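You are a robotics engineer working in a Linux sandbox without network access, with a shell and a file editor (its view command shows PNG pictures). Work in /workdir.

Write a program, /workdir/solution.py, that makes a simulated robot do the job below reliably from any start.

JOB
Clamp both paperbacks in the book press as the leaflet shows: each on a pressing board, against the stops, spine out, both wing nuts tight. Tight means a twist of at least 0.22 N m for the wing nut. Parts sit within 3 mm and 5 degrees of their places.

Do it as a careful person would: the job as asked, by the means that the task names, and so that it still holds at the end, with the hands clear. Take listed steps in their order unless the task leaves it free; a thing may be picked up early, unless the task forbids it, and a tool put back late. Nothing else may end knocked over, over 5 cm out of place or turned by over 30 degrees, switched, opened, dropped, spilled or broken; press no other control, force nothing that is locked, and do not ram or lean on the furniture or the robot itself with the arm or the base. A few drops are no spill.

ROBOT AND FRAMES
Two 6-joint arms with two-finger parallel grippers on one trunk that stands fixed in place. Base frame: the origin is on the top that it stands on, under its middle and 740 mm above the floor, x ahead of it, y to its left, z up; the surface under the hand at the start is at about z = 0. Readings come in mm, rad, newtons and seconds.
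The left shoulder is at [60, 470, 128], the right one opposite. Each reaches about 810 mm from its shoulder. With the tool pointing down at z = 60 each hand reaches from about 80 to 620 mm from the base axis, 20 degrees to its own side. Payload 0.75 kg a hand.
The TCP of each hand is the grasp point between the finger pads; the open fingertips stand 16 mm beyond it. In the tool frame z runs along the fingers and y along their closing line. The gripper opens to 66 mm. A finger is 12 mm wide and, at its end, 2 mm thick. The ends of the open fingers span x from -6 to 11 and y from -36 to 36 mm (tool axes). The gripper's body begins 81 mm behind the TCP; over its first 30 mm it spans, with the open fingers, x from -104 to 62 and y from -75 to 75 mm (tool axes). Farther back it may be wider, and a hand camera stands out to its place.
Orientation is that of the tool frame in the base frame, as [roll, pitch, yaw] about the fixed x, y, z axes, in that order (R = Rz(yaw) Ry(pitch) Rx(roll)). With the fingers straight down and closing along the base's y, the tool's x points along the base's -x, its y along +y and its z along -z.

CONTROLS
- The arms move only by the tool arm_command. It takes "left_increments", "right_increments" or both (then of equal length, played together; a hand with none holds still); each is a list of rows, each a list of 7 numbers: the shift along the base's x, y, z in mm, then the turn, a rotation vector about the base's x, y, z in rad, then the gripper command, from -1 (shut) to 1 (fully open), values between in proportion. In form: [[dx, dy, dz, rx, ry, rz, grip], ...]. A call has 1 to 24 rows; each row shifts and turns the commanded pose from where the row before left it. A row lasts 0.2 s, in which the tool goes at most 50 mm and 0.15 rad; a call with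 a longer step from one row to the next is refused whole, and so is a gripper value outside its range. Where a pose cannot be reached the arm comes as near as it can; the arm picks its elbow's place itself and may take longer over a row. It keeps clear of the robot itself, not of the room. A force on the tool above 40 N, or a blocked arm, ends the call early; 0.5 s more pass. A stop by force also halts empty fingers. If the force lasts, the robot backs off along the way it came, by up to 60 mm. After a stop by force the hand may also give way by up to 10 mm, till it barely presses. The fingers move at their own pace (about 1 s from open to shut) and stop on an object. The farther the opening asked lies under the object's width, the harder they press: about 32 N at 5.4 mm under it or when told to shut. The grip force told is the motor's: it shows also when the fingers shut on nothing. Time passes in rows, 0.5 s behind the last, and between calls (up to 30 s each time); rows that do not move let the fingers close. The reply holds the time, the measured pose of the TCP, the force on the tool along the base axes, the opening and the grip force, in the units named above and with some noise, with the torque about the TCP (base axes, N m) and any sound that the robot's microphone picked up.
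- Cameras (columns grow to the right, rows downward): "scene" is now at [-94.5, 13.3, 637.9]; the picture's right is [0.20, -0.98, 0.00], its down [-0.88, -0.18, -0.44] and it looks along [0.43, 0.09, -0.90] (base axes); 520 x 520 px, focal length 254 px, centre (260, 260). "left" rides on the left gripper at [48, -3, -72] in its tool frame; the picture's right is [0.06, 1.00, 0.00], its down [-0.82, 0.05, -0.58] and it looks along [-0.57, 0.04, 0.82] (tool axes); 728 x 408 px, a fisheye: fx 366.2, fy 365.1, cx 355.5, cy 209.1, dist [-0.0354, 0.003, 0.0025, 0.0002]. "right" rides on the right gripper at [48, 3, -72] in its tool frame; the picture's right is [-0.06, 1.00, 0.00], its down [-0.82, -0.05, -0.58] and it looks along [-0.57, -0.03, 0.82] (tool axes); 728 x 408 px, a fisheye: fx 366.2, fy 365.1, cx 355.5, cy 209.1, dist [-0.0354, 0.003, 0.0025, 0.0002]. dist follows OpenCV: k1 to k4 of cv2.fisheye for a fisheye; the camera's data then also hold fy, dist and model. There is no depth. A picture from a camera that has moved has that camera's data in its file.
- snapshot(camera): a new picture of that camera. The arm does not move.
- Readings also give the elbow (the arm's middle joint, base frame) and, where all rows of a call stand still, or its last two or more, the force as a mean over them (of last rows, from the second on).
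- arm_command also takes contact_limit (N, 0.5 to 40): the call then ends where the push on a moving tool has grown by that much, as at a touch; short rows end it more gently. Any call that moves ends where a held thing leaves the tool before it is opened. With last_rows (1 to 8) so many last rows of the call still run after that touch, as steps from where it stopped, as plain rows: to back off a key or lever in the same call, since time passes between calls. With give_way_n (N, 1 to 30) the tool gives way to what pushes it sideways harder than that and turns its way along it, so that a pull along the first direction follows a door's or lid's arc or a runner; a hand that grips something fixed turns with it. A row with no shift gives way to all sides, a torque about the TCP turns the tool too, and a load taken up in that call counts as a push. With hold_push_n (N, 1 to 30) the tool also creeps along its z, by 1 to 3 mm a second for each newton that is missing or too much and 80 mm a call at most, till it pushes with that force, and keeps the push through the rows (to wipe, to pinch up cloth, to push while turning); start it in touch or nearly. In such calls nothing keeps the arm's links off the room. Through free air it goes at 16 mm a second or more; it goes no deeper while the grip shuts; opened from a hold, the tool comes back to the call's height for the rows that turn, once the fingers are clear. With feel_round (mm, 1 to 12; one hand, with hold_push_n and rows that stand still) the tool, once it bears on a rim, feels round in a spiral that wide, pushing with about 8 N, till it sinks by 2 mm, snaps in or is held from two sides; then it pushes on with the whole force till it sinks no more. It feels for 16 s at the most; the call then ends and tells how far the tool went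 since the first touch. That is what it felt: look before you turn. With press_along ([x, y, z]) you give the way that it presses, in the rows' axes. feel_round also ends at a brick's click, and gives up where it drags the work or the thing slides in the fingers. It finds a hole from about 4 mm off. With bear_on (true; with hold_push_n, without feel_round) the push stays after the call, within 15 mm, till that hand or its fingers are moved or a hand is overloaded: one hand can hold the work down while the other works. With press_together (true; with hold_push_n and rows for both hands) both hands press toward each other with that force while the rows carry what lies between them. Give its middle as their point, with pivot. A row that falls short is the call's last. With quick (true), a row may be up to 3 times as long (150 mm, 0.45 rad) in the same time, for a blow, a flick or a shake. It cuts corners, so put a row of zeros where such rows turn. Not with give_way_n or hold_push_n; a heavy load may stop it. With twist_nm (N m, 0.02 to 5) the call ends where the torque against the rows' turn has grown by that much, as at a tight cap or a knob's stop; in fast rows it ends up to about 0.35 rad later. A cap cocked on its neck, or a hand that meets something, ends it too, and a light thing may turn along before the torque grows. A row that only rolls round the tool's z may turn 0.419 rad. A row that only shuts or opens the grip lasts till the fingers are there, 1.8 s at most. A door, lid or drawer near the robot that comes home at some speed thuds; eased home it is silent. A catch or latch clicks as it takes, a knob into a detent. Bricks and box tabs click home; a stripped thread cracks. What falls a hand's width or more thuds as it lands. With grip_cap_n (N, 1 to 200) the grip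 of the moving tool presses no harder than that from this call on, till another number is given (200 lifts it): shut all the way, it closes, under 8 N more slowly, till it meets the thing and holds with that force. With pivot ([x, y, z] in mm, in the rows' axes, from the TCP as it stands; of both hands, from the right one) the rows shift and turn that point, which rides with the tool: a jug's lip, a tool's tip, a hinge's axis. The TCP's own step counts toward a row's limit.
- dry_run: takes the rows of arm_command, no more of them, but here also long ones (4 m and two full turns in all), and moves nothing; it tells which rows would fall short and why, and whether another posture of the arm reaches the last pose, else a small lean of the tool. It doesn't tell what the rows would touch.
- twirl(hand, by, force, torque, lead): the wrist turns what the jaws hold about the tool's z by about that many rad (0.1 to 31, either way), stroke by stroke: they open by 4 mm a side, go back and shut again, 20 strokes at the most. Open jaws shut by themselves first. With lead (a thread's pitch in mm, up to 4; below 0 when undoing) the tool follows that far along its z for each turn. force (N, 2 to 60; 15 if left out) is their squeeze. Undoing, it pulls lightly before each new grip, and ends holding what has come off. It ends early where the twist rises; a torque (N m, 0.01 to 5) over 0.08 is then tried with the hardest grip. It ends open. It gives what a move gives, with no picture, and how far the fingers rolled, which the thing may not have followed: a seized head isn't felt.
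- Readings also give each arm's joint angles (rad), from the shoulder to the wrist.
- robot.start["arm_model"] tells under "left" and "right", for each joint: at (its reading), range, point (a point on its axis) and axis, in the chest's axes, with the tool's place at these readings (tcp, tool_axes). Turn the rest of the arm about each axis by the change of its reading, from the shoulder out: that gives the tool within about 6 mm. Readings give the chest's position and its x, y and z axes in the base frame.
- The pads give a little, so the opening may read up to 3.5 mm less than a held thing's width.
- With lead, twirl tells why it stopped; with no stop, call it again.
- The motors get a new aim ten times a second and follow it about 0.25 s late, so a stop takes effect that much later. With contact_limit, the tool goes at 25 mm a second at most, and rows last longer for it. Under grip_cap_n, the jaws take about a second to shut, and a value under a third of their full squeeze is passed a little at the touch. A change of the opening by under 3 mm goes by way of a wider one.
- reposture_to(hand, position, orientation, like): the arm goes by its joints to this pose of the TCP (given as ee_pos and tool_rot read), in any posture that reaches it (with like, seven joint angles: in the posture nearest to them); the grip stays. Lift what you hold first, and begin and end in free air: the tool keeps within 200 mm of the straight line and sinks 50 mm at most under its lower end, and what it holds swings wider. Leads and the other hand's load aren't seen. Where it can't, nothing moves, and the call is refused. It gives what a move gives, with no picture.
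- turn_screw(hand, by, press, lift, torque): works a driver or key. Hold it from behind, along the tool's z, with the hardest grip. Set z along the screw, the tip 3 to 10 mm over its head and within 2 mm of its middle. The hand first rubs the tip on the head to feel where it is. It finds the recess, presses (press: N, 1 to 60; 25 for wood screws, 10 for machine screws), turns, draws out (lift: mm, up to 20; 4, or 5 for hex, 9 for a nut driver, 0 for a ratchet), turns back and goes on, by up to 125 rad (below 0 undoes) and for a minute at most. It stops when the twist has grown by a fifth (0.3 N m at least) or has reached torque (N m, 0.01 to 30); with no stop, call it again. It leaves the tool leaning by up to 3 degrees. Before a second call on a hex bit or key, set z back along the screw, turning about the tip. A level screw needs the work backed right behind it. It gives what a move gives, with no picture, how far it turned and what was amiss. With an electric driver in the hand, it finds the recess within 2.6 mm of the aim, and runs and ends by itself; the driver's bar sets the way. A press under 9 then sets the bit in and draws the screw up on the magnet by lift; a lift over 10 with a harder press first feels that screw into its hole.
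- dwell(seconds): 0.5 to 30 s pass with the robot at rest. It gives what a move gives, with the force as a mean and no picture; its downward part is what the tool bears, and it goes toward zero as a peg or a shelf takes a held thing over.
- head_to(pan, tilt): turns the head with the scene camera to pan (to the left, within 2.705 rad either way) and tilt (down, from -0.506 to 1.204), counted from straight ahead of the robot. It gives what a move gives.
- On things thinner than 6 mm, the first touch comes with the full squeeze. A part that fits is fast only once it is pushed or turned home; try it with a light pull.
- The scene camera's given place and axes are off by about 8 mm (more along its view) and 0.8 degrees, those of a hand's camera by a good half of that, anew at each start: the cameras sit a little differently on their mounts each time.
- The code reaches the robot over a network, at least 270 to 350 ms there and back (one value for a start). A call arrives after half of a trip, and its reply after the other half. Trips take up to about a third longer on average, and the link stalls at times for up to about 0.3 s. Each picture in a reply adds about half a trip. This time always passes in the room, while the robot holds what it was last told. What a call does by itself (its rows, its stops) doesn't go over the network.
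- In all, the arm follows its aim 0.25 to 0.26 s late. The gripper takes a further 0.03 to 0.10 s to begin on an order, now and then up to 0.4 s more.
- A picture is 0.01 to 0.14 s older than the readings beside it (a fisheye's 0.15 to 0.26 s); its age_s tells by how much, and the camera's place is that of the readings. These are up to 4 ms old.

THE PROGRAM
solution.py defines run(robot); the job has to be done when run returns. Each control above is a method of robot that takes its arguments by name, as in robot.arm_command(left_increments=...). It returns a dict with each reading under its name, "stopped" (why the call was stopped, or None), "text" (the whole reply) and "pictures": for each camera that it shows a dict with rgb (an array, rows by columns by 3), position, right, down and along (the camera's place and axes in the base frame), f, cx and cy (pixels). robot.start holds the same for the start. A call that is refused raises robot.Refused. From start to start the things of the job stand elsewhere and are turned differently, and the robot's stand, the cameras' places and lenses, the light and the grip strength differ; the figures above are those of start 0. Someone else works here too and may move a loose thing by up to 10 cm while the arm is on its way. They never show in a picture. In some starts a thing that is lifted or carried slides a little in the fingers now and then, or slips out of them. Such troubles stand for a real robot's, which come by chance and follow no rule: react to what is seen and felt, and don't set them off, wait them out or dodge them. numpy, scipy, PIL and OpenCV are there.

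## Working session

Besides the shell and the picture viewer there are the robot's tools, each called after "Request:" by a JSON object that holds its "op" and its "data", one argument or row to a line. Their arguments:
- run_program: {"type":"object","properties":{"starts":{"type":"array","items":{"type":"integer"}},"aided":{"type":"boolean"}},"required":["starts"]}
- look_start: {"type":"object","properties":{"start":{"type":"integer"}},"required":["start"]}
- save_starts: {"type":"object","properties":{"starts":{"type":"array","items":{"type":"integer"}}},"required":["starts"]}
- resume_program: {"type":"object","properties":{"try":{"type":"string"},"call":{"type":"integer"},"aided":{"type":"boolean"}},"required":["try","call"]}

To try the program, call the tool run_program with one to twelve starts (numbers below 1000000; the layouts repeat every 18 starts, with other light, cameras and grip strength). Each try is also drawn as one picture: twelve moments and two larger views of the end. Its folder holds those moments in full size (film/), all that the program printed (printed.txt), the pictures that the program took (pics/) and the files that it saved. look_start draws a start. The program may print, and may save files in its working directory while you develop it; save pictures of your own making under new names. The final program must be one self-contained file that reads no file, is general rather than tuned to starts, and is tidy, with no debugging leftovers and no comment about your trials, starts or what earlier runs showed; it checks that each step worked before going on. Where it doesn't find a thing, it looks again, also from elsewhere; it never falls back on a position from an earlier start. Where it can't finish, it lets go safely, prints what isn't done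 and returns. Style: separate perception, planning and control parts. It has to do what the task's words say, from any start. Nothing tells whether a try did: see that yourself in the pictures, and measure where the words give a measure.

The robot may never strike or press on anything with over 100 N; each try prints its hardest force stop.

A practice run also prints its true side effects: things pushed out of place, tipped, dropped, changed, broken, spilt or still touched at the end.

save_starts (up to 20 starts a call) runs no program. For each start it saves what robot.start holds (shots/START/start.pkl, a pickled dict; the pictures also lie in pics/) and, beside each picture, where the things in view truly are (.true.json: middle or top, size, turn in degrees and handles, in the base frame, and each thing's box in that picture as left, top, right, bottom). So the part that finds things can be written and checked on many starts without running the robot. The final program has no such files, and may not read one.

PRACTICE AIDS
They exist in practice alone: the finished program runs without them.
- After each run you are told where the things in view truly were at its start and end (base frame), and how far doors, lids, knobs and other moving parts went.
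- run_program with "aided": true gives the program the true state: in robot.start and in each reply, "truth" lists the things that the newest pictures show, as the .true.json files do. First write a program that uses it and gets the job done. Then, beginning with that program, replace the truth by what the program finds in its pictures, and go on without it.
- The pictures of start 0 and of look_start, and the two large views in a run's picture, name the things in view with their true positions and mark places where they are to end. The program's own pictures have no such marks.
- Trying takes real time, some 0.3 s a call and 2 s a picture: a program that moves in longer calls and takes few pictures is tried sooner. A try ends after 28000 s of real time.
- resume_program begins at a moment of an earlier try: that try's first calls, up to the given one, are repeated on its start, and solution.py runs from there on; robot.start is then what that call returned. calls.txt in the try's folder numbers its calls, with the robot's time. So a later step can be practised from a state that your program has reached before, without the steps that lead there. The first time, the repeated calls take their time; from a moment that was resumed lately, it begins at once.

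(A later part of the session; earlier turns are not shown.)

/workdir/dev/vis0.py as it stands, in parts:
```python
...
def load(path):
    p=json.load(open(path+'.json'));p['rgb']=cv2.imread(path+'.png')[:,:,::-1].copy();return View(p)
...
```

```bash
cd /workdir; cat dev/vis0.py; cat dev/x4.py; cat tab.py; python tab.py
```

```text
import sys,json,pickle
exec(open('/workdir/src/a_geom.py').read())
class Shape:
    def __init__(s,step=4.):
        s.step=step; s.rows=[]; s.rods=[]; s.boxes=[]
    def line(s,a,b,n1,n2,tag=0):
        a=np.array(a,float);b=np.array(b,float)
        n=max(1,int(np.linalg.norm(b-a)/s.step+.37))
        for k in range(n):
            s.rows.append(np.concatenate([a+(b-a)*(k+.5)/n,unit(b-a),n1,n2,[tag]]))
    def prism(s,outline,z0,z1,T=np.eye(4),tag=0,bottom=True,sharp=50):
        o=np.array(outline,float);R=T[:3,:3]
        d=unit(np.roll(o,-1,0)-o); nn=np.c_[d[:,1],-d[:,0],0*d[:,0]]@R.T
        for i in range(len(o)):
            a,b=o[i],o[(i+1)%len(o)]
            s.line(carry(T,[*a,z1]),carry(T,[*b,z1]),R[:,2],nn[i],tag)
            if bottom: s.line(carry(T,[*a,z0]),carry(T,[*b,z0]),-R[:,2],nn[i],tag)
            if np.cross(nn[i-1],nn[i])@R[:,2]>np.sin(sharp*DEG): s.line(carry(T,[*a,z0]),carry(T,[*a,z1]),nn[i-1],nn[i],tag)
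    def box(s,lo,hi,tag=0,bottom=True):
        s.prism([(lo[0],lo[1]),(hi[0],lo[1]),(hi[0],hi[1]),(lo[0],hi[1])],lo[2],hi[2],tag=tag,bottom=bottom); s.boxes.append((lo,hi))
    def ring(s,x,y,r,z,n=16,tag=0,hole=False):
        for a in np.arange(n)*2*np.pi/n:
            u=np.array([np.cos(a),np.sin(a),0])
            s.rows.append(np.concatenate([[x,y,z]+r*u,np.cross(Z,u),Z,Z if hole else u,[tag]]))
    def rod(s,x,y,r,z0,z1,tag=0):
        s.rods.append((x,y,r,z0,z1,tag)); s.ring(x,y,r,z1,12,tag); s.boxes.append(((x-.7*r,y-.7*r,z0),(x+.7*r,y+.7*r,z1)))
    def edges(s,eye):
        E=np.array(s.rows) if s.rows else np.zeros((0,13))
        out=[E]
        for x,y,r,z0,z1,tag in s.rods:
            v=np.array([eye[0]-x,eye[1]-y,0]);d=np.linalg.norm(v);v/=d;c=min(r/d,1);w=np.cross(Z,v)
            n=int((z1-z0)/s.step+.37)
            for k in(-1,1):
                u=v*c+k*w*np.sqrt(1-c*c)
                for i in range(n): out.append(np.concatenate([[x,y,z0+(z1-z0)*(i+.5)/n]+r*u,Z,v,-v,[tag]])[None])
        return np.vstack(out)
def hidden(P,eye,boxes,m=.4):
    h=np.zeros(len(P),bool);d=eye-P;d[abs(d)<1e-9]=1e-9
    for lo,hi in boxes:
        a=(np.array(lo)+m-P)/d;b=(np.array(hi)-m-P)/d
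        t0=np.minimum(a,b).max(1);t1=np.maximum(a,b).min(1)
        h|=(t0<t1)&(t1>0)&(t0<1)
    return h
class View:
    def __init__(s,p):
        s.rgb=p['rgb'];s.p=p
        U,_,Vt=np.linalg.svd(np.column_stack([p['right'],p['down'],p['along']]))
        s.T=from_axes(*(U@Vt).T,p['position'])
        s.im=s.rgb.astype(np.float32)
        s.dark=cv2.dilate((cv2.blur(s.im.max(2),(5,5))<52).astype(np.uint8),np.ones((1,1),np.uint8))
    def project(s,P):
        p=s.p;r=np.hypot(P[...,0],P[...,1])+1e-9
        if 'dist' in p:
            t=np.arctan2(r,P[...,2]);k=p['dist'];t2=t*t
            g=t*(1+t2*(k[0]+t2*(k[1]+t2*(k[2]+t2*k[3]))))/r
        else: g=1/P[...,2]
        return np.stack([p['f']*g*P[...,0]+p['cx'],p.get('fy',p['f'])*g*P[...,1]+p['cy']],-1)
    def rays(s,u):
        p=s.p;u=np.array(u,float);x=(u[...,0]-p['cx'])/p['f'];y=(u[...,1]-p['cy'])/p.get('fy',p['f']);r=np.hypot(x,y)+1e-9
        if 'dist' in p:
            k=p['dist'];t=r.copy()
            for _ in range(8): t2=t*t;t=r/(1+t2*(k[0]+t2*(k[1]+t2*(k[2]+t2*k[3]))))
        else: t=np.arctan(r)
        return np.stack([np.sin(t)*x/r,np.sin(t)*y/r,np.cos(t)],-1)
    def sample(s,im,u):
        return cv2.remap(im,u[...,0].astype(np.float32),u[...,1].astype(np.float32),cv2.INTER_LINEAR,borderMode=cv2.BORDER_REPLICATE)
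def load(path):
    p=json.load(open(path+'.json'));p['rgb']=cv2.imread(path+'.png')[:,:,::-1].copy();return View(p)
def visible(view,shape,Tc,mask=None):
    eye=inverse(Tc)[:3,3];E=shape.edges(eye);v=unit(eye-E[:,:3])
    f1=(E[:,6:9]*v).sum(1);f2=(E[:,9:12]*v).sum(1)
    ok=(np.maximum(f1,f2)>.05)&~hidden(E[:,:3],eye,shape.boxes)
    Pc=carry(Tc,E[:,:3]);u=view.project(Pc);h,w=view.rgb.shape[:2]
    ok&=(Pc[:,2]>10)&(u[:,0]>4)&(u[:,0]<w-5)&(u[:,1]>4)&(u[:,1]<h-5)
    if mask is not None:
        ok[ok]&=mask[u[ok,1].round().astype(int),u[ok,0].round().astype(int)]==0
    return E,ok,u
def measure(view,E,Tc,L,sig):
    Pc=carry(Tc,E[:,:3]);u=view.project(Pc);t=unit(view.project(Pc+.1*E[:,3:6]@Tc[:3,:3].T)-u);n=np.c_[t[:,1],-t[:,0]]
    s=np.arange(-L-1,L+1.1,.5)
    prof=sum(view.sample(view.im,u[:,None]+s[None,:,None]*n[:,None]+k*t[:,None]) for k in(-1.5,0,1.5))/3
    g=np.linalg.norm(prof[:,2:]-prof[:,:-2],axis=2);s=s[1:-1]
    pk=(g[:,1:-1]>=g[:,:-2])&(g[:,1:-1]>g[:,2:])
    sc=pk*g[:,1:-1]/(g[:,1:-1]+25)*np.exp(-.5*(s[1:-1]/sig)**2)
    j=sc.argmax(1)+1;i=np.arange(len(j))
    a,b,c=g[i,j-1],g[i,j],g[i,j+1]
    off=s[j]+.5*np.clip(.5*(a-c)/np.minimum(a-2*b+c,-1e-6),-1,1)
    w=np.clip((b-3)/12,0,1)*(sc.max(1)>0)
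    return u,n,off,w
def jac(view,P,Tc,n):
    u=view.project(carry(Tc,P));J=[]
    for k in range(6):
        e=np.zeros(6);e[k]=1e-2 if k<3 else 1e-4
        J.append(((view.project(carry(Tc@from_twist(e),P))-u)*n).sum(1)/e[k])
    return np.array(J).T
def draw(view,items,sc=1.5,rot=True):
    im=cv2.resize(view.rgb[:,:,::-1],None,fx=sc,fy=sc,interpolation=cv2.INTER_CUBIC)
    for shape,Tc in items:
        E,ok,u=visible(view,shape,Tc)
        for x in u[ok]: cv2.circle(im,tuple((((x+.5)*sc-.5)*8).round().astype(int)),7,(0,0,255),-1,cv2.LINE_AA,3)
    return im[::-1,::-1] if rot and 'dist' in view.p else im
def rounded(pts,radii,n=3):
    pts=np.array(pts,float);out=[]
    for i,(p,r) in enumerate(zip(pts,radii)):
        if r==0: out.append(p);continue
        a=unit(pts[i-1]-p);b=unit(pts[(i+1)%len(pts)]-p)
        for t in np.linspace(0,np.pi/2,n+1): out.append(p+r*(a+b)-r*(b*np.cos(t)+a*np.sin(t)))
    return np.array(out)
def eared(d):
    L,B,W,e=d['L'],d['B'],d['W'],d['e']
    half=[(B,-W),(B,-e),(L,-e),(L,e),(B,e),(B,W)];rad=[d['rb'],d['ri'],d['re'],d['re'],d['ri'],d['rb']]
    return rounded(half+[(-x,-y) for x,y in half],rad*2)
def board(d):
    s=Shape();s.prism(eared(d),0,d['t']);
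    s.boxes+=[((-d['B']+1,-d['W']+1,0),(d['B']-1,d['W']-1,d['t'])),((-d['L']+2,-d['e']+2,0),(d['L']-2,d['e']-2,d['t']))]
    for k in(-1,1): s.ring(k*d['hx'],0,d['hr'],d['t'],hole=True)
    if 'hl' in d: s.box((-d['hl'],-d['hw'],d['t']),(d['hl'],d['hw'],d['hz']),bottom=False)
    return s
def press(d):
    s=Shape();s.box((-d['L'],d['y0'],d['z0']),(d['L'],d['y1'],d['z1']))
    for k in(-1,1):
        s.box((k*d['fx']-d['fw'],d['fy0'],0),(k*d['fx']+d['fw'],d['fy1'],d['z0']),tag=1)
        s.rod(k*d['sx'],d['sy'],d['sr'],d['z1'],d['sz'],tag=2);s.rod(k*d['px'],d['py'],d['pr'],d['z1'],d['pz'])
    return s
PD=dict(L=120,y0=-48,y1=64,z0=22,z1=46,fx=100,fw=15,fy0=-70,fy1=70,sx=92,sy=0,sr=4,sz=134,px=50,py=55,pr=5,pz=110)
BD=dict(L=116,B=78,W=44,e=20,t=9,rb=4,ri=3,re=8,hx=92,hr=4.7)
LD=dict(BD,t=16,hl=58,hw=10,hz=42)
def coarse(v,shape,Tc,mask,span=45):
    E,ok,u=visible(v,shape,Tc);E=E[ok]
    Pc=carry(Tc,E[:,:3]);u=v.project(Pc);t=unit(v.project(Pc+.1*E[:,3:6]@Tc[:3,:3].T)-u);n=np.c_[t[:,1],-t[:,0]]
    im=cv2.GaussianBlur(v.im,(0,0),1)
    ang=(np.arctan2(n[:,1],n[:,0])%np.pi/np.pi*8).round().astype(int)%8
    gx=cv2.Sobel(im,cv2.CV_32F,1,0)/8;gy=cv2.Sobel(im,cv2.CV_32F,0,1)/8
    M=[]
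    for k in range(8):
        a=k*np.pi/8;g=np.linalg.norm(gx*np.cos(a)+gy*np.sin(a),axis=2);o=np.linalg.norm(-gx*np.sin(a)+gy*np.cos(a),axis=2)
        g=np.maximum(g-o,0);g=g/(g+6)*(mask==0);M.append(cv2.GaussianBlur(cv2.dilate(g,np.ones((3,3))),(0,0),2))
    M=np.array(M);best=(-1,0)
    for rz in np.arange(-4,4.1,1)*DEG:
      for dz in(-10,-5,0,5,10):
        T0=shift(0,0,dz)@turn(rz*Z)@Tc
        Pc=carry(T0,E[:,:3]);u=v.project(Pc)
        ax=v.project(carry(turn(.01*X),Pc))-u;ay=v.project(carry(turn(.01*Y),Pc))-u
        g=np.array(list(itertools.product(np.arange(-span,span+1,2)/3.66,repeat=2)))
        U=(u+g[:,0,None,None]*ax+g[:,1,None,None]*ay).round().astype(int)
        sc=M[ang,U[...,1].clip(0,407),U[...,0].clip(0,727)].mean(1)
        j=sc.argmax()
        if sc[j]>best[0]: best=(sc[j],turn([.01*g[j,0],.01*g[j,1],0])@T0)
    return best[1]
def fmask(v,thr=50):
    m=(cv2.blur(v.im.max(2),(5,5))<thr+20)&(np.ptp(cv2.blur(v.im,(5,5)),axis=2)<16)
    m=cv2.morphologyEx(m.astype(np.uint8),cv2.MORPH_OPEN,np.ones((5,5)))
    n,l=cv2.connectedComponents(m);keep=set(l[-1,:])|set(l[260:,3])|set(l[260:,-3]);keep.discard(0)
    return cv2.dilate(np.isin(l,list(keep)).astype(np.uint8),np.ones((9,9)))
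def bundle(views,Ts,make,d,free,masks,sched=((10,6),(8,5),(6,4),(5,3),(4,2),(4,2),(3,1.5),(3,1.5),(3,1.5),(3,1.5)),dprior=5):
    d=dict(d);Ts=list(Ts);nf=len(free)
    for L,sig in sched:
        S=make(d);Sp=[make({**d,k:d[k]+1e-3}) for k in free];N=nf+6*len(views);rows=[];rs=[];ws=[]
        for i,v in enumerate(views):
            E,ok,u0=visible(v,S,Ts[i],masks[i]);u,n,off,w=measure(v,E[ok],Ts[i],L,sig)
            J=np.zeros((ok.sum(),N));J[:,nf+6*i:nf+6*i+6]=jac(v,E[ok,:3],Ts[i],n)
            eye=inverse(Ts[i])[:3,3]
            for k,s2 in enumerate(Sp):
                E2=s2.edges(eye)
                if len(E2)==len(E): J[:,k]=((v.project(carry(Ts[i],E2[ok,:3]))-u)*n).sum(1)/1e-3
            rows.append(J);rs.append(off);ws.append(w)
        J=np.vstack(rows);r=np.concatenate(rs);w=np.concatenate(ws);x=np.zeros(N)
        pr=np.diag([1/dprior**2]*nf+[1/100]*0+([1/100.]*3+[1/.05**2]*3)*len(views))
        for _ in range(6):
            e=r-J@x;W=w/(1+(e/(sig*.5))**2)**2
            H=J.T@(J*W[:,None])+pr;x=np.linalg.solve(H,J.T@(W*r))
        for k,nm in enumerate(free): d[nm]+=x[k]
        Ts=[T@from_twist(x[nf+6*i:nf+6*i+6]) for i,T in enumerate(Ts)]
    e=r-J@x;print('median |res|',np.median(abs(e[w>.5])).round(2),'inl',(abs(e[w>.5])<1).mean().round(2))
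    sd=np.sqrt(np.diag(np.linalg.inv(H)))[:nf]*.5
    print({k:'%.2f~%.2f'%(d[k],s) for k,s in zip(free,sd)})
    return d,Ts
def sheet(ims,cols,name='pics/m.png'):
    while len(ims)%cols: ims.append(0*ims[0])
    cv2.imwrite(name,np.vstack([np.hstack(ims[i:i+cols]) for i in range(0,len(ims),cols)]))
def crop(v,S,Tc,size=(420,300)):
    E,ok,u=visible(v,S,Tc);u=u[ok];c=(u.min(0)+u.max(0))/2;sc=min(np.array(size)/(np.ptp(u,axis=0)+20))
    A=np.array([[-sc,0,size[0]/2+sc*c[0]],[0,-sc,size[1]/2+sc*c[1]]])
    im=cv2.warpAffine(v.rgb[:,:,::-1],A,size,flags=cv2.INTER_CUBIC)
    for x in u@A[:,:2].T+A[:,2]: cv2.circle(im,tuple((x*8).round().astype(int)),6,(0,0,255),-1,cv2.LINE_AA,3)
    return im
def report(views,Ts,T):
    for v,Tc in zip(views,Ts):
        C=T@inverse(Tc);tcp=np.array([-3,3,0])*0+inverse(v.T)[:3,:3]@np.zeros(3)
        Dl=C@inverse(v.T);w=v.T[:3,3]+v.T[:3,:3]@np.array([0,0,86.])
        print('cam',(C[:3,3]-v.T[:3,3]).round(1),'tcp',(carry(Dl,w)-w).round(1),'rot',(rotation_of(Dl)/DEG).round(2),'incam',(rotation_of(inverse(v.T)@C)/DEG).round(2))
def run(robot):
    b=Bot(robot)
    h='left'
    pin=np.array([178,136,0])+Rz(-178*D)@[-45,51,0]
    R=Rz(-90*D)@DOWN
    b.move(h,pin+[0,0,200],R)
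    b.move(h,pin+[-2,2,72],R,step=20,tail=2)
    b.grip(h,-1)
    b.snap(h)
    for i in range(8):
        r=b.move(h,b.cmd[h][0]+[10,0,0],R,step=5,tail=2)
        print([ (t['centre'],t['yaw'],t['tilt']) for t in r.get('truth',[]) if t['name']=='press base'])
        if r['stopped']: break
    b.grip(h,1)
    b.move(h,b.cmd[h][0]+[0,0,120],R)
    b.snap('scene')
import json,glob,pickle
for s in range(18):
    T={}
    for c in ['scene','left','right']:
        for t in json.load(open(f'shots/{s}/pics/000_{c}.true.json'))['things']:
            T[(t['name'],tuple(t['centre']))]=t
    st=pickle.load(open(f'shots/{s}/start.pkl','rb'))
    print('== start',s, 'head',st['head pan, tilt'], 'cam',st['pictures']['scene']['position'],st['pictures']['scene']['f'],'L',st['left_ee_pos'],'R',st['right_ee_pos'],'chest',st['chest position'], st['arm_model']['left']['point'][0])
    for k in sorted(T):
        t=T[k]
        if 'packet' in k[0]: continue
        print('   ',t['name'],t['centre'],t['size'],t['yaw'],t['tilt'],t['foot_top_z'], {a:b for a,b in t.items() if a not in ('name','centre','size','yaw','tilt','foot_top_z','box')})
== start 0 head [0.199, 1.112] cam [-94.5  13.3 637.9] 254.2 L [341.9, 94.4, 238.9] R [372.9, -284.8, 240.6] chest [0.1, 0.0, 128.0] [60.0, 470.0, -48.0]
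    board rest [296.0, 384.0, 11.0] [240.0, 220.0, 22.0] -94.0 0 [0.0, 22.0] {}
    book press leaflet [556.0, -6.0, 133.0] [420.0, 193.0, 265.0] -93.0 0 [0.0, 265.0] {}
    green paperback [348.0, -121.0, 61.0] [20.0, 105.0, 148.0] -93.0 90 [8.0, 113.0] {}
    pink paperback [345.0, -176.0, 61.0] [17.0, 105.0, 148.0] -93.0 90 [8.0, 113.0] {}
    press base [178.0, 136.0, 67.0] [240.0, 140.0, 134.0] -178.0 0 [0.0, 134.0] {}
    press parts holder [289.0, -204.0, 15.0] [240.0, 280.0, 30.0] -93.0 0 [0.0, 30.0] {}
    press platen [201.0, -199.0, 43.0] [232.0, 88.0, 42.0] -93.0 0 [22.0, 64.0] {}
    pressing board [237.0, 388.0, 27.0] [232.0, 88.0, 9.0] -94.0 0 [22.0, 31.0] {}
    pressing board [355.0, 379.0, 27.0] [232.0, 88.0, 9.0] -94.0 0 [22.0, 31.0] {}
    wing nut [300.0, -273.0, 20.0] [43.0, 17.0, 24.0] 11.0 0 [8.0, 32.0] {}
    wing nut [396.0, -305.0, 20.0] [43.0, 17.0, 24.0] -133.0 0 [8.0, 32.0] {}
== start 1 head [0.274, 0.949] cam [-84.1  21.3 649.9] 234.1 L [347.0, 73.2, 238.1] R [352.7, -225.1, 241.3] chest [0.0, 0.1, 128.0] [60.0, 470.0, -48.0]
    board rest [329.0, 451.0, 11.0] [240.0, 220.0, 22.0] -107.0 0 [0.0, 22.0] {}
    book press leaflet [622.0, 133.0, 133.0] [420.0, 193.0, 265.0] -91.0 0 [0.0, 265.0] {}
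    green paperback [410.0, -85.0, 61.0] [20.0, 105.0, 148.0] -90.0 90 [8.0, 113.0] {}
    pink paperback [410.0, -140.0, 61.0] [17.0, 105.0, 148.0] -90.0 90 [8.0, 113.0] {}
    press base [214.0, 77.0, 67.0] [240.0, 140.0, 134.0] -13.0 0 [0.0, 134.0] {}
    press parts holder [355.0, -170.0, 15.0] [240.0, 280.0, 30.0] -90.0 0 [0.0, 30.0] {}
    press platen [267.0, -170.0, 43.0] [232.0, 88.0, 42.0] -90.0 0 [22.0, 64.0] {}
    pressing board [273.0, 468.0, 27.0] [232.0, 88.0, 9.0] -107.0 0 [22.0, 31.0] {}
    pressing board [386.0, 434.0, 27.0] [232.0, 88.0, 9.0] -107.0 0 [22.0, 31.0] {}
    wing nut [372.0, -249.0, 20.0] [43.0, 17.0, 24.0] 60.0 0 [8.0, 32.0] {}
    wing nut [459.0, -239.0, 20.0] [43.0, 17.0, 24.0] -152.0 0 [8.0, 32.0] {}
== start 2 head [0.192, 1.049] cam [-89.7  13.7 642.3] 230.6 L [276.2, 88.9, 280.6] R [310.4, -171.3, 272.4] chest [0.2, 0.1, 128.2] [60.0, 470.0, -48.0]
    book press leaflet [619.0, 101.0, 133.0] [420.0, 193.0, 265.0] -91.0 0 [0.0, 265.0] {}
    green paperback [408.0, -69.0, 61.0] [20.0, 105.0, 148.0] -90.0 90 [8.0, 113.0] {}
    pink paperback [409.0, -124.0, 61.0] [17.0, 105.0, 148.0] -90.0 90 [8.0, 113.0] {}
    press base [314.0, 143.0, 67.0] [240.0, 140.0, 134.0] 16.0 0 [0.0, 134.0] {}
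    press parts holder [354.0, -154.0, 15.0] [240.0, 280.0, 30.0] -89.0 0 [0.0, 30.0] {}
    press platen [176.0, -183.0, 26.0] [232.0, 88.0, 42.0] 97.0 5 [0.0, 52.0] {}
    pressing board [314.0, 445.0, 27.0] [232.0, 88.0, 9.0] -90.0 0 [22.0, 31.0] {}
    pressing board [432.0, 445.0, 27.0] [232.0, 88.0, 9.0] -90.0 0 [22.0, 31.0] {}
    wing nut [393.0, -184.0, 20.0] [43.0, 17.0, 24.0] 78.0 0 [8.0, 32.0] {}
< truncated lines 254-265 >
...339.0, -272.0, 20.0] [43.0, 17.0, 24.0] 91.0 0 [8.0, 32.0] {}
    wing nut [571.0, -229.0, 12.0] [43.0, 17.0, 24.0] -12.0 0 [0.0, 24.0] {}
== start 4 head [0.255, 0.925] cam [-82.1  20.2 651.8] 258.1 L [333.2, 121.2, 239.1] R [305.1, -180.1, 240.1] chest [0.0, -0.1, 128.1] [60.0, 470.0, -48.0]
    board rest [344.0, 454.0, 11.0] [240.0, 220.0, 22.0] -108.0 0 [0.0, 22.0] {}
    book press leaflet [615.0, 143.0, 133.0] [420.0, 193.0, 265.0] -90.0 0 [0.0, 265.0] {}
    green paperback [409.0, -79.0, 61.0] [20.0, 105.0, 148.0] -91.0 90 [8.0, 113.0] {}
    pink paperback [408.0, -134.0, 61.0] [17.0, 105.0, 148.0] -91.0 90 [8.0, 113.0] {}
    press base [237.0, 135.0, 67.0] [240.0, 140.0, 134.0] 177.0 0 [0.0, 134.0] {}
    press parts holder [353.0, -163.0, 15.0] [240.0, 280.0, 30.0] -91.0 0 [0.0, 30.0] {}
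    press platen [265.0, -162.0, 43.0] [232.0, 88.0, 42.0] -91.0 0 [22.0, 64.0] {}
    pressing board [288.0, 472.0, 27.0] [232.0, 88.0, 9.0] -108.0 0 [22.0, 31.0] {}
    pressing board [400.0, 435.0, 27.0] [232.0, 88.0, 9.0] -108.0 0 [22.0, 31.0] {}
    wing nut [340.0, -220.0, 20.0] [43.0, 17.0, 24.0] 61.0 0 [8.0, 32.0] {}
    wing nut [619.0, -202.0, 12.0] [43.0, 17.0, 24.0] 177.0 0 [0.0, 24.0] {}
== start 5 head [0.204, 0.84] cam [-76.1  17.3 658.9] 227.4 L [286.7, 47.4, 274.7] R [365.9, -371.4, 311.3] chest [-0.0, -0.0, 127.9] [60.0, 470.0, -48.0]
    book press leaflet [614.0, 57.0, 133.0] [420.0, 193.0, 265.0] -90.0 0 [0.0, 265.0] {}
    green paperback [410.0, -135.0, 61.0] [20.0, 105.0, 148.0] -90.0 90 [8.0, 113.0] {}
    pink paperback [410.0, -190.0, 61.0] [17.0, 105.0, 148.0] -90.0 90 [8.0, 113.0] {}
    press base [365.0, 19.0, 67.0] [240.0, 140.0, 134.0] -169.0 0 [0.0, 134.0] {}
    press parts holder [355.0, -220.0, 15.0] [240.0, 280.0, 30.0] -90.0 0 [0.0, 30.0] {}
    press platen [267.0, -220.0, 43.0] [232.0, 88.0, 42.0] -90.0 0 [22.0, 64.0] {}
    pressing board [268.0, 424.0, 27.0] [232.0, 88.0, 9.0] -116.0 0 [22.0, 31.0] {}
    pressing board [373.0, 372.0, 27.0] [232.0, 88.0, 9.0] -116.0 0 [22.0, 31.0] {}
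    wing nut [370.0, -323.0, 20.0] [43.0, 17.0, 24.0] 33.0 0 [8.0, 32.0] {}
    wing nut [547.0, -304.0, 12.0] [43.0, 17.0, 24.0] -75.0 0 [0.0, 24.0] {}
== start 6 head [0.031, 1.145] cam [-95.7   2.1 635.9] 206.0 L [395.4, 470.8, 204.5] R [260.3, -327.5, 358.4] chest [-0.0, 0.1, 127.9] [60.0, 470.0, -48.0]
    board rest [311.0, 335.0, 11.0] [240.0, 220.0, 22.0] -91.0 0 [0.0, 22.0] {}
    green paperback [409.0, -184.0, 61.0] [20.0, 105.0, 148.0] -90.0 90 [8.0, 113.0] {}
    pink paperback [408.0, -239.0, 61.0] [17.0, 105.0, 148.0] -90.0 90 [8.0, 113.0] {}
    press base [236.0, 24.0, 67.0] [240.0, 140.0, 134.0] -110.0 0 [0.0, 134.0] {}
    press parts holder [353.0, -269.0, 15.0] [240.0, 280.0, 30.0] -90.0 0 [0.0, 30.0] {}
    press platen [265.0, -269.0, 43.0] [232.0, 88.0, 42.0] -90.0 0 [22.0, 64.0] {}
    pressing board [252.0, 336.0, 27.0] [232.0, 88.0, 9.0] -91.0 0 [22.0, 31.0] {}
    pressing board [370.0, 334.0, 27.0] [232.0, 88.0, 9.0] -91.0 0 [22.0, 31.0] {}
    wing nut [368.0, -329.0, 20.0] [43.0, 17.0, 24.0] -90.0 0 [8.0, 32.0] {}
    wing nut [431.0, -313.0, 20.0] [43.0, 17.0, 24.0] 0.0 0 [8.0, 32.0] {}
== start 7 head [0.314, 0.97] cam [-86.4  23.9 648.2] 219.4 L [341.2, 97.2, 238.5] R [294.8, -197.7, 300.1] chest [-0.2, -0.1, 127.9] [60.0, 470.0, -48.0]
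    board rest [324.0, 452.0, 11.0] [240.0, 220.0, 22.0] -127.0 0 [0.0, 22.0] {}
    book press leaflet [600.0, 180.0, 133.0] [420.0, 193.0, 265.0] -89.0 0 [0.0, 265.0] {}
    green paperback [410.0, -85.0, 61.0] [20.0, 105.0, 148.0] -90.0 90 [8.0, 113.0] {}
    pink paperback [410.0, -140.0, 61.0] [17.0, 105.0, 148.0] -90.0 90 [8.0, 113.0] {}
    press base [238.0, 77.0, 67.0] [240.0, 140.0, 134.0] -21.0 0 [0.0, 134.0] {}
    press parts holder [355.0, -170.0, 15.0] [240.0, 280.0, 30.0] -90.0 0 [0.0, 30.0] {}
    press platen [267.0, -170.0, 43.0] [232.0, 88.0, 42.0] -90.0 0 [22.0, 64.0] {}
    pressing board [277.0, 488.0, 27.0] [232.0, 88.0, 9.0] -127.0 0 [22.0, 31.0] {}
    pressing board [371.0, 416.0, 27.0] [232.0, 88.0, 9.0] -127.0 0 [22.0, 31.0] {}
    wing nut [373.0, -268.0, 20.0] [43.0, 17.0, 24.0] 86.0 0 [8.0, 32.0] {}
    wing nut [418.0, -261.0, 20.0] [43.0, 17.0, 24.0] -51.0 0 [8.0, 32.0] {}
== start 8 head [0.244, 1.019] cam [-88.2  17.9 644.5] 224.2 L [338.3, 105.5, 238.4] R [311.9, -168.7, 292.3] chest [-0.0, -0.1, 127.9] [60.0, 470.0, -48.0]
    board rest [318.0, 441.0, 11.0] [240.0, 220.0, 22.0] -101.0 0 [0.0, 22.0] {}
    book press leaflet [627.0, 114.0, 133.0] [420.0, 193.0, 265.0] -91.0 0 [0.0, 265.0] {}
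    green paperback [410.0, -85.0, 61.0] [20.0, 105.0, 148.0] -90.0 90 [8.0, 113.0] {}
    pink paperback [410.0, -140.0, 61.0] [17.0, 105.0, 148.0] -90.0 90 [8.0, 113.0] {}
    press base [352.0, 106.0, 67.0] [240.0, 140.0, 134.0] 137.0 0 [0.0, 134.0] {}
    press parts holder [355.0, -170.0, 15.0] [240.0, 280.0, 30.0] -90.0 0 [0.0, 30.0] {}
    press platen [267.0, -170.0, 43.0] [232.0, 88.0, 42.0] -90.0 0 [22.0, 64.0] {}
    pressing board [260.0, 453.0, 27.0] [232.0, 88.0, 9.0] -101.0 0 [22.0, 31.0] {}
    pressing board [375.0, 430.0, 27.0] [232.0, 88.0, 9.0] -101.0 0 [22.0, 31.0] {}
    wing nut [356.0, -257.0, 20.0] [43.0, 17.0, 24.0] 19.0 0 [8.0, 32.0] {}
    wing nut [474.0, -252.0, 20.0] [43.0, 17.0, 24.0] -36.0 0 [8.0, 32.0] {}
== start 9 head [0.073, 0.93] cam [-80.2   5.8 651.3] 261.5 L [300.1, 470.3, 326.0] R [315.9, -275.1, 337.0] chest [-0.1, -0.1, 128.1] [60.0, 470.0, -48.0]
    board rest [279.0, 330.0, 11.0] [240.0, 220.0, 22.0] -85.0 0 [0.0, 22.0] {}
    green paperback [410.0, -185.0, 61.0] [20.0, 105.0, 148.0] -90.0 90 [8.0, 113.0] {}
    pink paperback [410.0, -240.0, 61.0] [17.0, 105.0, 148.0] -90.0 90 [8.0, 113.0] {}
    press base [327.0, 36.0, 67.0] [240.0, 140.0, 134.0] -121.0 0 [0.0, 134.0] {}
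    press parts holder [356.0, -270.0, 15.0] [240.0, 280.0, 30.0] -90.0 0 [0.0, 30.0] {}
    press platen [173.0, -245.0, 26.0] [232.0, 88.0, 42.0] -101.0 5 [-1.0, 52.0] {}
    pressing board [220.0, 325.0, 27.0] [232.0, 88.0, 9.0] -85.0 0 [22.0, 31.0] {}
    pressing board [338.0, 336.0, 27.0] [232.0, 88.0, 9.0] -85.0 0 [22.0, 31.0] {}
    wing nut [387.0, -373.0, 20.0] [43.0, 17.0, 24.0] 136.0 0 [8.0, 32.0] {}
    wing nut [495.0, -334.0, 20.0] [43.0, 17.0, 24.0] -56.0 0 [8.0, 32.0] {}
== start 10 head [0.148, 0.93] cam [-80.7  11.8 651.5] 194.3 L [350.0, 53.7, 238.4] R [333.6, -252.7, 264.9] chest [-0.1, 0.1, 128.1] [60.0, 470.0, -48.0]
    board rest [298.0, 320.0, 11.0] [240.0, 220.0, 22.0] -98.0 0 [0.0, 22.0] {}
    book press leaflet [580.0, 232.0, 133.0] [420.0, 193.0, 265.0] -83.0 0 [0.0, 265.0] {}
    green paperback [410.0, -85.0, 61.0] [20.0, 105.0, 148.0] -90.0 90 [8.0, 113.0] {}
    pink paperback [410.0, -140.0, 61.0] [17.0, 105.0, 148.0] -90.0 90 [8.0, 113.0] {}
    press base [249.0, 82.0, 67.0] [240.0, 140.0, 134.0] 0.0 0 [0.0, 134.0] {}
    press parts holder [355.0, -170.0, 15.0] [240.0, 280.0, 30.0] -90.0 0 [0.0, 30.0] {}
    press platen [267.0, -170.0, 43.0] [232.0, 88.0, 42.0] -90.0 0 [22.0, 64.0] {}
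    pressing board [240.0, 328.0, 27.0] [232.0, 88.0, 9.0] -98.0 0 [22.0, 31.0] {}
    pressing board [356.0, 312.0, 27.0] [232.0, 88.0, 9.0] -98.0 0 [22.0, 31.0] {}
    wing nut [344.0, -260.0, 20.0] [43.0, 17.0, 24.0] -113.0 0 [8.0, 32.0] {}
    wing nut [484.0, -271.0, 20.0] [43.0, 17.0, 24.0] 144.0 0 [8.0, 32.0] {}
== start 11 head [0.129, 0.976] cam [-83.7   9.9 647.7] 219.0 L [335.0, 115.8, 239.6] R [309.6, -171.7, 240.1] chest [-0.1, -0.0, 128.1] [60.0, 470.0, -48.0]
    board rest [344.0, 414.0, 11.0] [240.0, 220.0, 22.0] -68.0 0 [0.0, 22.0] {}
    book press leaflet [616.0, 159.0, 133.0] [420.0, 193.0, 265.0] -92.0 0 [0.0, 265.0] {}
    green paperback [406.0, -69.0, 61.0] [20.0, 105.0, 148.0] -90.0 90 [8.0, 113.0] {}
    pink paperback [406.0, -124.0, 61.0] [17.0, 105.0, 148.0] -90.0 90 [8.0, 113.0] {}
    press base [319.0, 94.0, 67.0] [240.0, 140.0, 134.0] 175.0 0 [0.0, 134.0] {}
    press parts holder [351.0, -154.0, 15.0] [240.0, 280.0, 30.0] -90.0 0 [0.0, 30.0] {}
    press platen [407.0, -304.0, 26.0] [232.0, 88.0, 42.0] -180.0 6 [0.0, 52.0] {}
    pressing board [290.0, 391.0, 27.0] [232.0, 88.0, 9.0] -68.0 0 [22.0, 31.0] {}
    pressing board [399.0, 436.0, 27.0] [232.0, 88.0, 9.0] -68.0 0 [22.0, 31.0] {}
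    wing nut [342.0, -204.0, 20.0] [43.0, 17.0, 24.0] 10.0 0 [8.0, 32.0] {}
    wing nut [521.0, -218.0, 7.0] [43.0, 17.0, 24.0] -104.0 117 [-6.0, 20.0] {}
== start 12 head [0.201, 1.03] cam [-88.3  14.5 643.7] 267.8 L [280.6, 74.4, 287.4] R [294.2, -197.8, 284.1] chest [0.0, 0.0, 128.0] [60.0, 470.0, -48.0]
    board rest [290.0, 403.0, 11.0] [240.0, 220.0, 22.0] -94.0 0 [0.0, 22.0] {}
    book press leaflet [608.0, 183.0, 133.0] [420.0, 193.0, 265.0] -89.0 0 [0.0, 265.0] {}
    green paperback [401.0, -68.0, 61.0] [20.0, 105.0, 148.0] -90.0 90 [8.0, 113.0] {}
    pink paperback [402.0, -123.0, 61.0] [17.0, 105.0, 148.0] -90.0 90 [8.0, 113.0] {}
    press base [326.0, 95.0, 67.0] [240.0, 140.0, 134.0] -175.0 0 [0.0, 134.0] {}
    press parts holder [347.0, -153.0, 15.0] [240.0, 280.0, 30.0] -90.0 0 [0.0, 30.0] {}
    press platen [137.0, -147.0, 21.0] [232.0, 88.0, 42.0] -77.0 0 [0.0, 42.0] {}
    pressing board [232.0, 408.0, 27.0] [232.0, 88.0, 9.0] -94.0 0 [22.0, 31.0] {}
    pressing board [349.0, 399.0, 27.0] [232.0, 88.0, 9.0] -94.0 0 [22.0, 31.0] {}
    wing nut [379.0, -242.0, 20.0] [43.0, 17.0, 24.0] -114.0 0 [8.0, 32.0] {}
    wing nut [479.0, -245.0, 20.0] [43.0, 17.0, 24.0] -146.0 0 [8.0, 32.0] {}
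== start 13 head [0.248, 0.901] cam [-80.6  20.1 653.8] 214.0 L [338.9, 103.7, 266.1] R [354.2, -222.4, 239.9] chest [-0.0, -0.1, 127.8] [60.0, 470.0, -48.0]
    board rest [359.0, 445.0, 11.0] [240.0, 220.0, 22.0] -103.0 0 [0.0, 22.0] {}
    book press leaflet [629.0, 164.0, 133.0] [420.0, 193.0, 265.0] -89.0 0 [0.0, 265.0] {}
    green paperback [410.0, -85.0, 61.0] [20.0, 105.0, 148.0] -90.0 90 [8.0, 113.0] {}
    pink paperback [410.0, -140.0, 61.0] [17.0, 105.0, 148.0] -90.0 90 [8.0, 113.0] {}
    press base [262.0, 148.0, 67.0] [240.0, 140.0, 134.0] 37.0 0 [0.0, 134.0] {}
    press parts holder [355.0, -170.0, 15.0] [240.0, 280.0, 30.0] -90.0 0 [0.0, 30.0] {}
    press platen [267.0, -170.0, 43.0] [232.0, 88.0, 42.0] -90.0 0 [22.0, 64.0] {}
    pressing board [302.0, 459.0, 27.0] [232.0, 88.0, 9.0] -103.0 0 [22.0, 31.0] {}
    pressing board [417.0, 432.0, 27.0] [232.0, 88.0, 9.0] -103.0 0 [22.0, 31.0] {}
    wing nut [369.0, -201.0, 20.0] [43.0, 17.0, 24.0] -105.0 0 [8.0, 32.0] {}
    wing nut [519.0, -219.0, 7.0] [43.0, 17.0, 24.0] 66.0 117 [-6.0, 20.0] {}
== start 14 head [0.209, 1.131] cam [-96.   13.6 636.7] 203.9 L [343.2, 89.2, 238.3] R [319.3, -154.4, 240.1] chest [-0.1, 0.1, 127.9] [60.0, 470.0, -48.0]
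    board rest [279.0, 398.0, 11.0] [240.0, 220.0, 22.0] -89.0 0 [0.0, 22.0] {}
    book press leaflet [534.0, 194.0, 133.0] [420.0, 193.0, 265.0] -85.0 0 [0.0, 265.0] {}
    green paperback [354.0, -82.0, 61.0] [20.0, 105.0, 148.0] -92.0 90 [8.0, 113.0] {}
    pink paperback [352.0, -137.0, 61.0] [17.0, 105.0, 148.0] -92.0 90 [8.0, 113.0] {}
    press base [194.0, 126.0, 67.0] [240.0, 140.0, 134.0] -172.0 0 [0.0, 134.0] {}
    press parts holder [296.0, -164.0, 15.0] [240.0, 280.0, 30.0] -92.0 0 [0.0, 30.0] {}
    press platen [208.0, -161.0, 43.0] [232.0, 88.0, 42.0] -92.0 0 [22.0, 64.0] {}
    pressing board [220.0, 398.0, 27.0] [232.0, 88.0, 9.0] -89.0 0 [22.0, 31.0] {}
    pressing board [338.0, 399.0, 27.0] [232.0, 88.0, 9.0] -89.0 0 [22.0, 31.0] {}
    wing nut [309.0, -225.0, 20.0] [43.0, 17.0, 24.0] -92.0 0 [8.0, 32.0] {}
    wing nut [418.0, -200.0, 20.0] [43.0, 17.0, 24.0] -93.0 0 [8.0, 32.0] {}
== start 15 head [0.237, 0.997] cam [-86.6  17.8 646.2] 248.0 L [342.7, 89.4, 239.4] R [292.4, -200.3, 307.6] chest [-0.1, -0.0, 128.0] [60.0, 470.0, -48.0]
    board rest [334.0, 447.0, 11.0] [240.0, 220.0, 22.0] -76.0 0 [0.0, 22.0] {}
    book press leaflet [612.0, 133.0, 133.0] [420.0, 193.0, 265.0] -90.0 0 [0.0, 265.0] {}
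    green paperback [410.0, -85.0, 61.0] [20.0, 105.0, 148.0] -90.0 90 [8.0, 113.0] {}
    pink paperback [410.0, -140.0, 61.0] [17.0, 105.0, 148.0] -90.0 90 [8.0, 113.0] {}
    press base [229.0, 105.0, 67.0] [240.0, 140.0, 134.0] 28.0 0 [0.0, 134.0] {}
    press parts holder [355.0, -170.0, 15.0] [240.0, 280.0, 30.0] -90.0 0 [0.0, 30.0] {}
    press platen [267.0, -170.0, 43.0] [232.0, 88.0, 42.0] -90.0 0 [22.0, 64.0] {}
    pressing board [277.0, 433.0, 27.0] [232.0, 88.0, 9.0] -76.0 0 [22.0, 31.0] {}
    pressing board [392.0, 461.0, 27.0] [232.0, 88.0, 9.0] -76.0 0 [22.0, 31.0] {}
    wing nut [355.0, -204.0, 20.0] [43.0, 17.0, 24.0] 68.0 0 [8.0, 32.0] {}
    wing nut [477.0, -198.0, 20.0] [43.0, 17.0, 24.0] 35.0 0 [8.0, 32.0] {}
== start 16 head [0.279, 1.058] cam [-91.6  19.7 641.8] 241.5 L [342.7, 90.8, 238.6] R [324.2, -142.9, 239.6] chest [0.1, -0.0, 128.1] [60.0, 470.0, -48.0]
    board rest [341.0, 454.0, 11.0] [240.0, 220.0, 22.0] -102.0 0 [0.0, 22.0] {}
    book press leaflet [615.0, 79.0, 133.0] [420.0, 193.0, 265.0] -89.0 0 [0.0, 265.0] {}
    green paperback [410.0, -85.0, 61.0] [20.0, 105.0, 148.0] -90.0 90 [8.0, 113.0] {}
    pink paperback [410.0, -140.0, 61.0] [17.0, 105.0, 148.0] -90.0 90 [8.0, 113.0] {}
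    press base [345.0, 138.0, 67.0] [240.0, 140.0, 134.0] -101.0 0 [0.0, 134.0] {}
    press parts holder [355.0, -170.0, 15.0] [240.0, 280.0, 30.0] -90.0 0 [0.0, 30.0] {}
    press platen [267.0, -170.0, 43.0] [232.0, 88.0, 42.0] -90.0 0 [22.0, 64.0] {}
    pressing board [283.0, 466.0, 27.0] [232.0, 88.0, 9.0] -102.0 0 [22.0, 31.0] {}
    pressing board [398.0, 442.0, 27.0] [232.0, 88.0, 9.0] -102.0 0 [22.0, 31.0] {}
    wing nut [353.0, -207.0, 20.0] [43.0, 17.0, 24.0] 144.0 0 [8.0, 32.0] {}
    wing nut [474.0, -241.0, 20.0] [43.0, 17.0, 24.0] -54.0 0 [8.0, 32.0] {}
== start 17 head [0.106, 1.045] cam [-88.4   7.7 642.6] 204.5 L [289.1, 24.8, 238.7] R [356.5, -305.5, 241.5] chest [-0.0, 0.1, 127.9] [60.0, 470.0, -48.0]
    board rest [326.0, 298.0, 11.0] [240.0, 220.0, 22.0] -57.0 0 [0.0, 22.0] {}
    book press leaflet [621.0, 43.0, 133.0] [420.0, 193.0, 265.0] -88.0 0 [0.0, 265.0] {}
    green paperback [410.0, -135.0, 61.0] [20.0, 105.0, 148.0] -90.0 90 [8.0, 113.0] {}
    pink paperback [410.0, -190.0, 61.0] [17.0, 105.0, 148.0] -90.0 90 [8.0, 113.0] {}
    press base [361.0, 16.0, 67.0] [240.0, 140.0, 134.0] -10.0 0 [0.0, 134.0] {}
    press parts holder [355.0, -220.0, 15.0] [240.0, 280.0, 30.0] -90.0 0 [0.0, 30.0] {}
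    press platen [267.0, -220.0, 43.0] [232.0, 88.0, 42.0] -90.0 0 [22.0, 64.0] {}
    pressing board [277.0, 266.0, 27.0] [232.0, 88.0, 9.0] -57.0 0 [22.0, 31.0] {}
    pressing board [376.0, 330.0, 27.0] [232.0, 88.0, 9.0] -57.0 0 [22.0, 31.0] {}
    wing nut [370.0, -280.0, 20.0] [43.0, 17.0, 24.0] -90.0 0 [8.0, 32.0] {}
    wing nut [484.0, -269.0, 20.0] [43.0, 17.0, 24.0] -136.0 0 [8.0, 32.0] {}
```

```bash
cd /workdir; cat dev/mont.py; cat dev/c3.py | head -60; cat dev/k1.py | head -60; ls runs/004_start0 runs/004_start0/pics | head -100; python - <<'E'
import pickle
st=pickle.load(open('shots/0/start.pkl','rb'))
for k,v in st.items():
    if k not in('pictures',): print(k, str(v)[:1500])
E
```

```text
import sys,glob
from PIL import Image,ImageDraw
# usage: mont.py out cols scale rot files...
out,cols,sc,rot=sys.argv[1],int(sys.argv[2]),float(sys.argv[3]),int(sys.argv[4])
fs=sys.argv[5:]
ims=[]
for f in fs:
    im=Image.open(f).convert('RGB')
    if rot and im.size[0]!=im.size[1]: im=im.rotate(rot)
    im=im.resize((int(im.size[0]*sc),int(im.size[1]*sc)),Image.LANCZOS)
    ImageDraw.Draw(im).text((3,3),f.split('/')[-1],fill=(255,255,0))
    ims.append(im)
W=max(i.size[0] for i in ims);H=max(i.size[1] for i in ims)
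M=Image.new('RGB',(W*cols,H*((len(ims)+cols-1)//cols)))
for k,i in enumerate(ims): M.paste(i,(W*(k%cols),H*(k//cols)))
M.save(out)
exec(open('dev/vis0.py').read())
from scipy.optimize import least_squares
OUT=pickle.load(open('dev/c2.pkl','rb'))
L=pickle.load(open('runs/004_start0/log.pkl','rb'))
st=pickle.load(open('shots/0/start.pkl','rb'))
def chain(m,q):
    T=np.eye(4);A=[];Pp=[]
    for a,p,q0,qi in zip(m['axis'],m['point'],m['at'],q):
        if not any(a): continue
        A.append(T[:3,:3]@unit(a));Pp.append(carry(T,p)+[0,0,128])
        T=T@turn(unit(a)*(qi-q0),np.array(p))
    return shift(0,0,128)@T@from_axes(*m['tool_axes'],m['tcp']),np.array(A),np.array(Pp)
D=[];last=None
import glob
for n,t,k,r,c in L:
    if n=='arm_command': last=r
    if n=='snapshot':
        h=k['camera'];p=r['pictures'][h]
        for nm,C in OUT.items():
            if nm.endswith(h) and np.allclose(json.load(open('runs/004_start0/pics/'+nm+'.json'))['position'],p['position'],atol=.01):
                Tt=shift(last[h+'_ee_pos']);Tt[:3,:3]=Rotation.from_euler('xyz',last[h+'_tool_rot']).as_matrix()
                D.append((nm,h,np.array(last[h+'_joint angles']),Tt,View(p).T,C))
for nm,h,q,Tt,Cr,C in D:
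    mount=inverse(Tt)@Cr
    Ttrue=C@inverse(mount)
    F,A,Pp=chain(st['arm_model'][h],q)
    J=np.vstack([np.cross(A,F[:3,3]-Pp).T,A.T])
    e=np.r_[Ttrue[:3,3]-Tt[:3,3],rotation_of(Ttrue@inverse(Tt))]
    print(nm,'mount',mount[:3,3].round(1),'q',q[[0,1,3,4,5,6]].round(2),'tool',to_twist(inverse(Tt)@Ttrue)[:3].round(1),(to_twist(inverse(Tt)@Ttrue)[3:]/DEG).round(1),'dq',(np.linalg.solve(J,e)/DEG).round(1))
print('-----')
def obj(nm): 
    k=int(nm[:3]);return 0 if k<60 or k==105 else 1 if k<88 else 2
CEN=[np.array([178,136,0]),np.array([237,388,0]),np.array([201,-199,0])]
for hand in HANDS:
  DD=[d for d in D if d[1]==hand]
  # given mount: const in tool + const in base?
  A=np.vstack([np.c_[d[3][:3,:3],np.eye(3)] for d in DD]);b=np.concatenate([d[4][:3,3]-d[3][:3,3] for d in DD])
  x=np.linalg.lstsq(A,b,rcond=None)[0];print('given',x.round(2),np.std(A@x-b).round(2))
  print((np.array([rotation_of(inverse(inverse(DD[0][3])@DD[0][4])@inverse(d[3])@d[4]) for d in DD])/DEG).std(0).round(2))
  M0=inverse(DD[0][3])@DD[0][4]
  for mode in('off','grav'):
    def res(x):
        out=[]
        for nm,h,q,Tt,Cr,C in DD:
            F,A,Pp=chain(st['arm_model'][h],q)
            dq=x[:6]*DEG
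            if mode=='grav':
                tau=np.array([np.cross(F[:3,3]-100*F[:3,2]-Pp[i],-Z)@A[i] for i in range(6)])/400
                dq=dq+x[24:30]*DEG*tau
            q2=q.copy();q2[[0,1,3,4,5,6]]+=dq
            Tp=chain(st['arm_model'][h],q2)[0]@inverse(F)@Tt@M0@from_twist(np.r_[x[6:9],x[9:12]*DEG])
            o=x[12+4*obj(nm):16+4*obj(nm)];Ct=shift(o[0],o[1],o[3])@turn(o[2]*DEG*Z,CEN[obj(nm)])@C
            e=to_twist(inverse(Tp)@Ct);out+=[*e[:3],*(e[3:]/DEG*4)]
        return np.r_[out,x[:6]/3,x[6:9]/4,x[9:12]/.5,x[12:24]/.4,x[24:]/3]
    r=least_squares(res,np.zeros(30))
    e=r.fun[:6*len(DD)].reshape(-1,6)/[1,1,1,4,4,4]
    print(hand,mode,'dq',r.x[:6].round(2),'mount',r.x[6:12].round(2),'grav',r.x[24:].round(2),'rms',e.std(0).round(2))
    if mode=='grav': print(e.round(1))
exec(open('dev/c3.py').read().split("D=[];last")[0])
IDX=[0,1,3,4,5,6]
def ik(m,T,q):
    q=np.array(q,float)
    for _ in range(12):
        F,A,Pp=chain(m,q);J=np.vstack([np.cross(A,F[:3,3]-Pp).T,A.T]);e=np.r_[T[:3,3]-F[:3,3],rotation_of(T@inverse(F))]
        q[IDX]+=np.linalg.solve(J,e)
    return q
prev={h:np.array(st[h+'_joint angles']) for h in HANDS};k0=0
for n,t,k,r,c in L:
    if n!='arm_command': continue
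    for h in HANDS:
        if h+'_increments' in k and h=='right':
            T=shift(c[h][0]);T[:3,:3]=c[h][1];q=np.array(r[h+'_joint angles']);qc=ik(st['arm_model'][h],T,q)
            rows=np.array(k[h+'_increments']);tail=int((abs(rows[:,:6]).sum(1)==0).sum())
            print(len(rows),tail,'move',((qc-prev[h])[IDX]*1000).round().astype(int),'lag',((qc-q)[IDX]*1000).round().astype(int),'q2',q[1],'r',int(np.hypot(T[0,3]-60,T[1,3]+470)));prev[h]=qc
runs/004_start0:
calls.txt
film
film.png
log.pkl
pics
printed.txt
solution.py

runs/004_start0/pics:
000_left.json
000_left.png
000_right.json
000_right.png
000_scene.json
000_scene.png
006_left.json
006_left.png
011_left.json
011_left.png
015_left.json
015_left.png
020_left.json
020_left.png
026_left.json
026_left.png
031_left.json
031_left.png
035_left.json
035_left.png
041_left.json
041_left.png
046_left.json
046_left.png
051_left.json
051_left.png
056_left.json
056_left.png
061_left.json
061_left.png
066_left.json
066_left.png
071_left.json
071_left.png
076_left.json
076_left.png
081_left.json
081_left.png
086_left.json
086_left.png
090_right.json
090_right.png
095_right.json
095_right.png
100_right.json
100_right.png
105_right.json
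105_right.png
110_right.json
110_right.png
115_right.json
115_right.png
119_right.json
119_right.png
124_right.json
124_right.png
129_right.json
129_right.png
134_right.json
134_right.png
139_right.json
139_right.png
143_right.json
143_right.png
148_right.json
148_right.png
152_right.json
152_right.png
157_right.json
157_right.png
160_right.json
160_right.png
162_right.json
162_right.png
164_right.json
164_right.png
167_right.json
167_right.png
169_right.json
169_right.png
stopped None
text time_s: 0.0
left_ee_pos: [341.9, 94.4, 238.9]
left_tool_rot: [3.131, -0.007, 3.14]
left_contact_force: [1.0, -0.3, -0.9]
left_torque: [0.02, 0.0, 0.0]
left_finger_gap: 66.0
left_grasp_force: 0.0
left_joint angles: [0.927, 0.429, 0.0, 0.932, 0.0, 1.794, 0.925]
left_elbow: [166.5, 328.8, 375.1]
right_ee_pos: [372.9, -284.8, 240.6]
right_tool_rot: [-3.136, -0.009, -3.14]
right_contact_force: [-0.2, -0.3, 1.7]
right_torque: [-0.02, 0.01, -0.04]
right_finger_gap: 65.9
right_grasp_force: 0.1
right_joint angles: [0.534, 0.021, 0.0, 1.504, 0.0, 1.627, 0.532]
right_elbow: [118.0, -437.7, 425.1]
chest position: [0.1, 0.0, 128.0]
chest axes: [[1.0, 0.0, 0.0], [0.0, 1.0, 0.0], [0.0, 0.0, 1.0]]
head pan, tilt: [0.199, 1.112]
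time_s 0.0
left_ee_pos [341.9, 94.4, 238.9]
left_tool_rot [3.131, -0.007, 3.14]
left_contact_force [1.0, -0.3, -0.9]
left_torque [0.02, 0.0, 0.0]
left_finger_gap 66.0
left_grasp_force 0.0
left_joint angles [0.927, 0.429, 0.0, 0.932, 0.0, 1.794, 0.925]
left_elbow [166.5, 328.8, 375.1]
right_ee_pos [372.9, -284.8, 240.6]
right_tool_rot [-3.136, -0.009, -3.14]
right_contact_force [-0.2, -0.3, 1.7]
right_torque [-0.02, 0.01, -0.04]
right_finger_gap 65.9
right_grasp_force 0.1
right_joint angles [0.534, 0.021, 0.0, 1.504, 0.0, 1.627, 0.532]
right_elbow [118.0, -437.7, 425.1]
chest position [0.1, 0.0, 128.0]
chest axes [[1.0, 0.0, 0.0], [0.0, 1.0, 0.0], [0.0, 0.0, 1.0]]
head pan, tilt [0.199, 1.112]
arm_model {'left': {'at': [0.92747, 0.42883, 0.0, 0.93148, -0.00035, 1.79455, 0.92537], 'range': [[-3.05433, 3.05433], [-1.81514, 1.22173], [0.0, 0.0], [0.03491, 3.10669], [-3.05433, 3.05433], [-1.8326, 2.19911], [-3.05433, 3.05433]], 'point': [[60.0, 470.0, -48.0], [60.0, 470.0, 0.0], [60.0, 470.0, 0.0], [167.3, 326.9, 248.1], [284.6, 170.4, 289.9], [343.3, 92.1, 310.8], [342.5, 93.3, 206.0]], 'axis': [[0.0, 0.0, -1.0], [0.8001, 0.5999, 0.0], [0.0, 0.0, 0.0], [0.8001, 0.5999, 0.0], [-0.5866, 0.7825, -0.2089], [0.8, 0.5999, 0.0004], [0.0077, -0.0109, 0.9999]], 'slides': [False, False, False, False, False, False, False], 'tcp': [341.9, 94.3, 111.0], 'tool_axes': [[-1.0, 0.0011, 0.0069], [0.0012, 0.9999, 0.0109], [-0.0069, 0.0109, -0.9999]]}, 'right': {'at': [0.53425, 0.02147, 0.0, 1.50395, 0.0, 1.62734, 0.53163], 'range': [[-3.05433, 3.05433], [-1.81514, 1.22173], [0.0, 0.0], [0.03491, 3.10669], [-3.05433, 3.05433], [-1.8326, 2.19911], [-3.05433, 3.05433]], 'point': [[60.0, -470.0, -48.0], [60.0, -470.0, 0.0], [60.0, -470.0, 0.0], [116.8, -436.4, 298.7], [288.7, -334.7, 307.8], [374.7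, -283.8, 312.3], [373.7, -284.4, 207.6]], 'axis': [[0.0, 0.0, 1.0], [-0.5092, 0.8606, 0.0], [0.0, 0.0, 0.0], [-0.5092, 0.8606, 0.0], [0.8597, 0.5087, 0.0454], [-0.5092, 0.8606, -0.0001], [-0.0095, -0.0057, -0.9999]], 'slides': [False, False, False, False, False, False, False], 'tcp': [372.9, -284.9, 112.6], 'tool_axes': [[-1.0, -0.0018, 0.0087], [-0.0018, 1.0, -0.0057], [-0.0087, -0.0057, -0.9999]]}}
```

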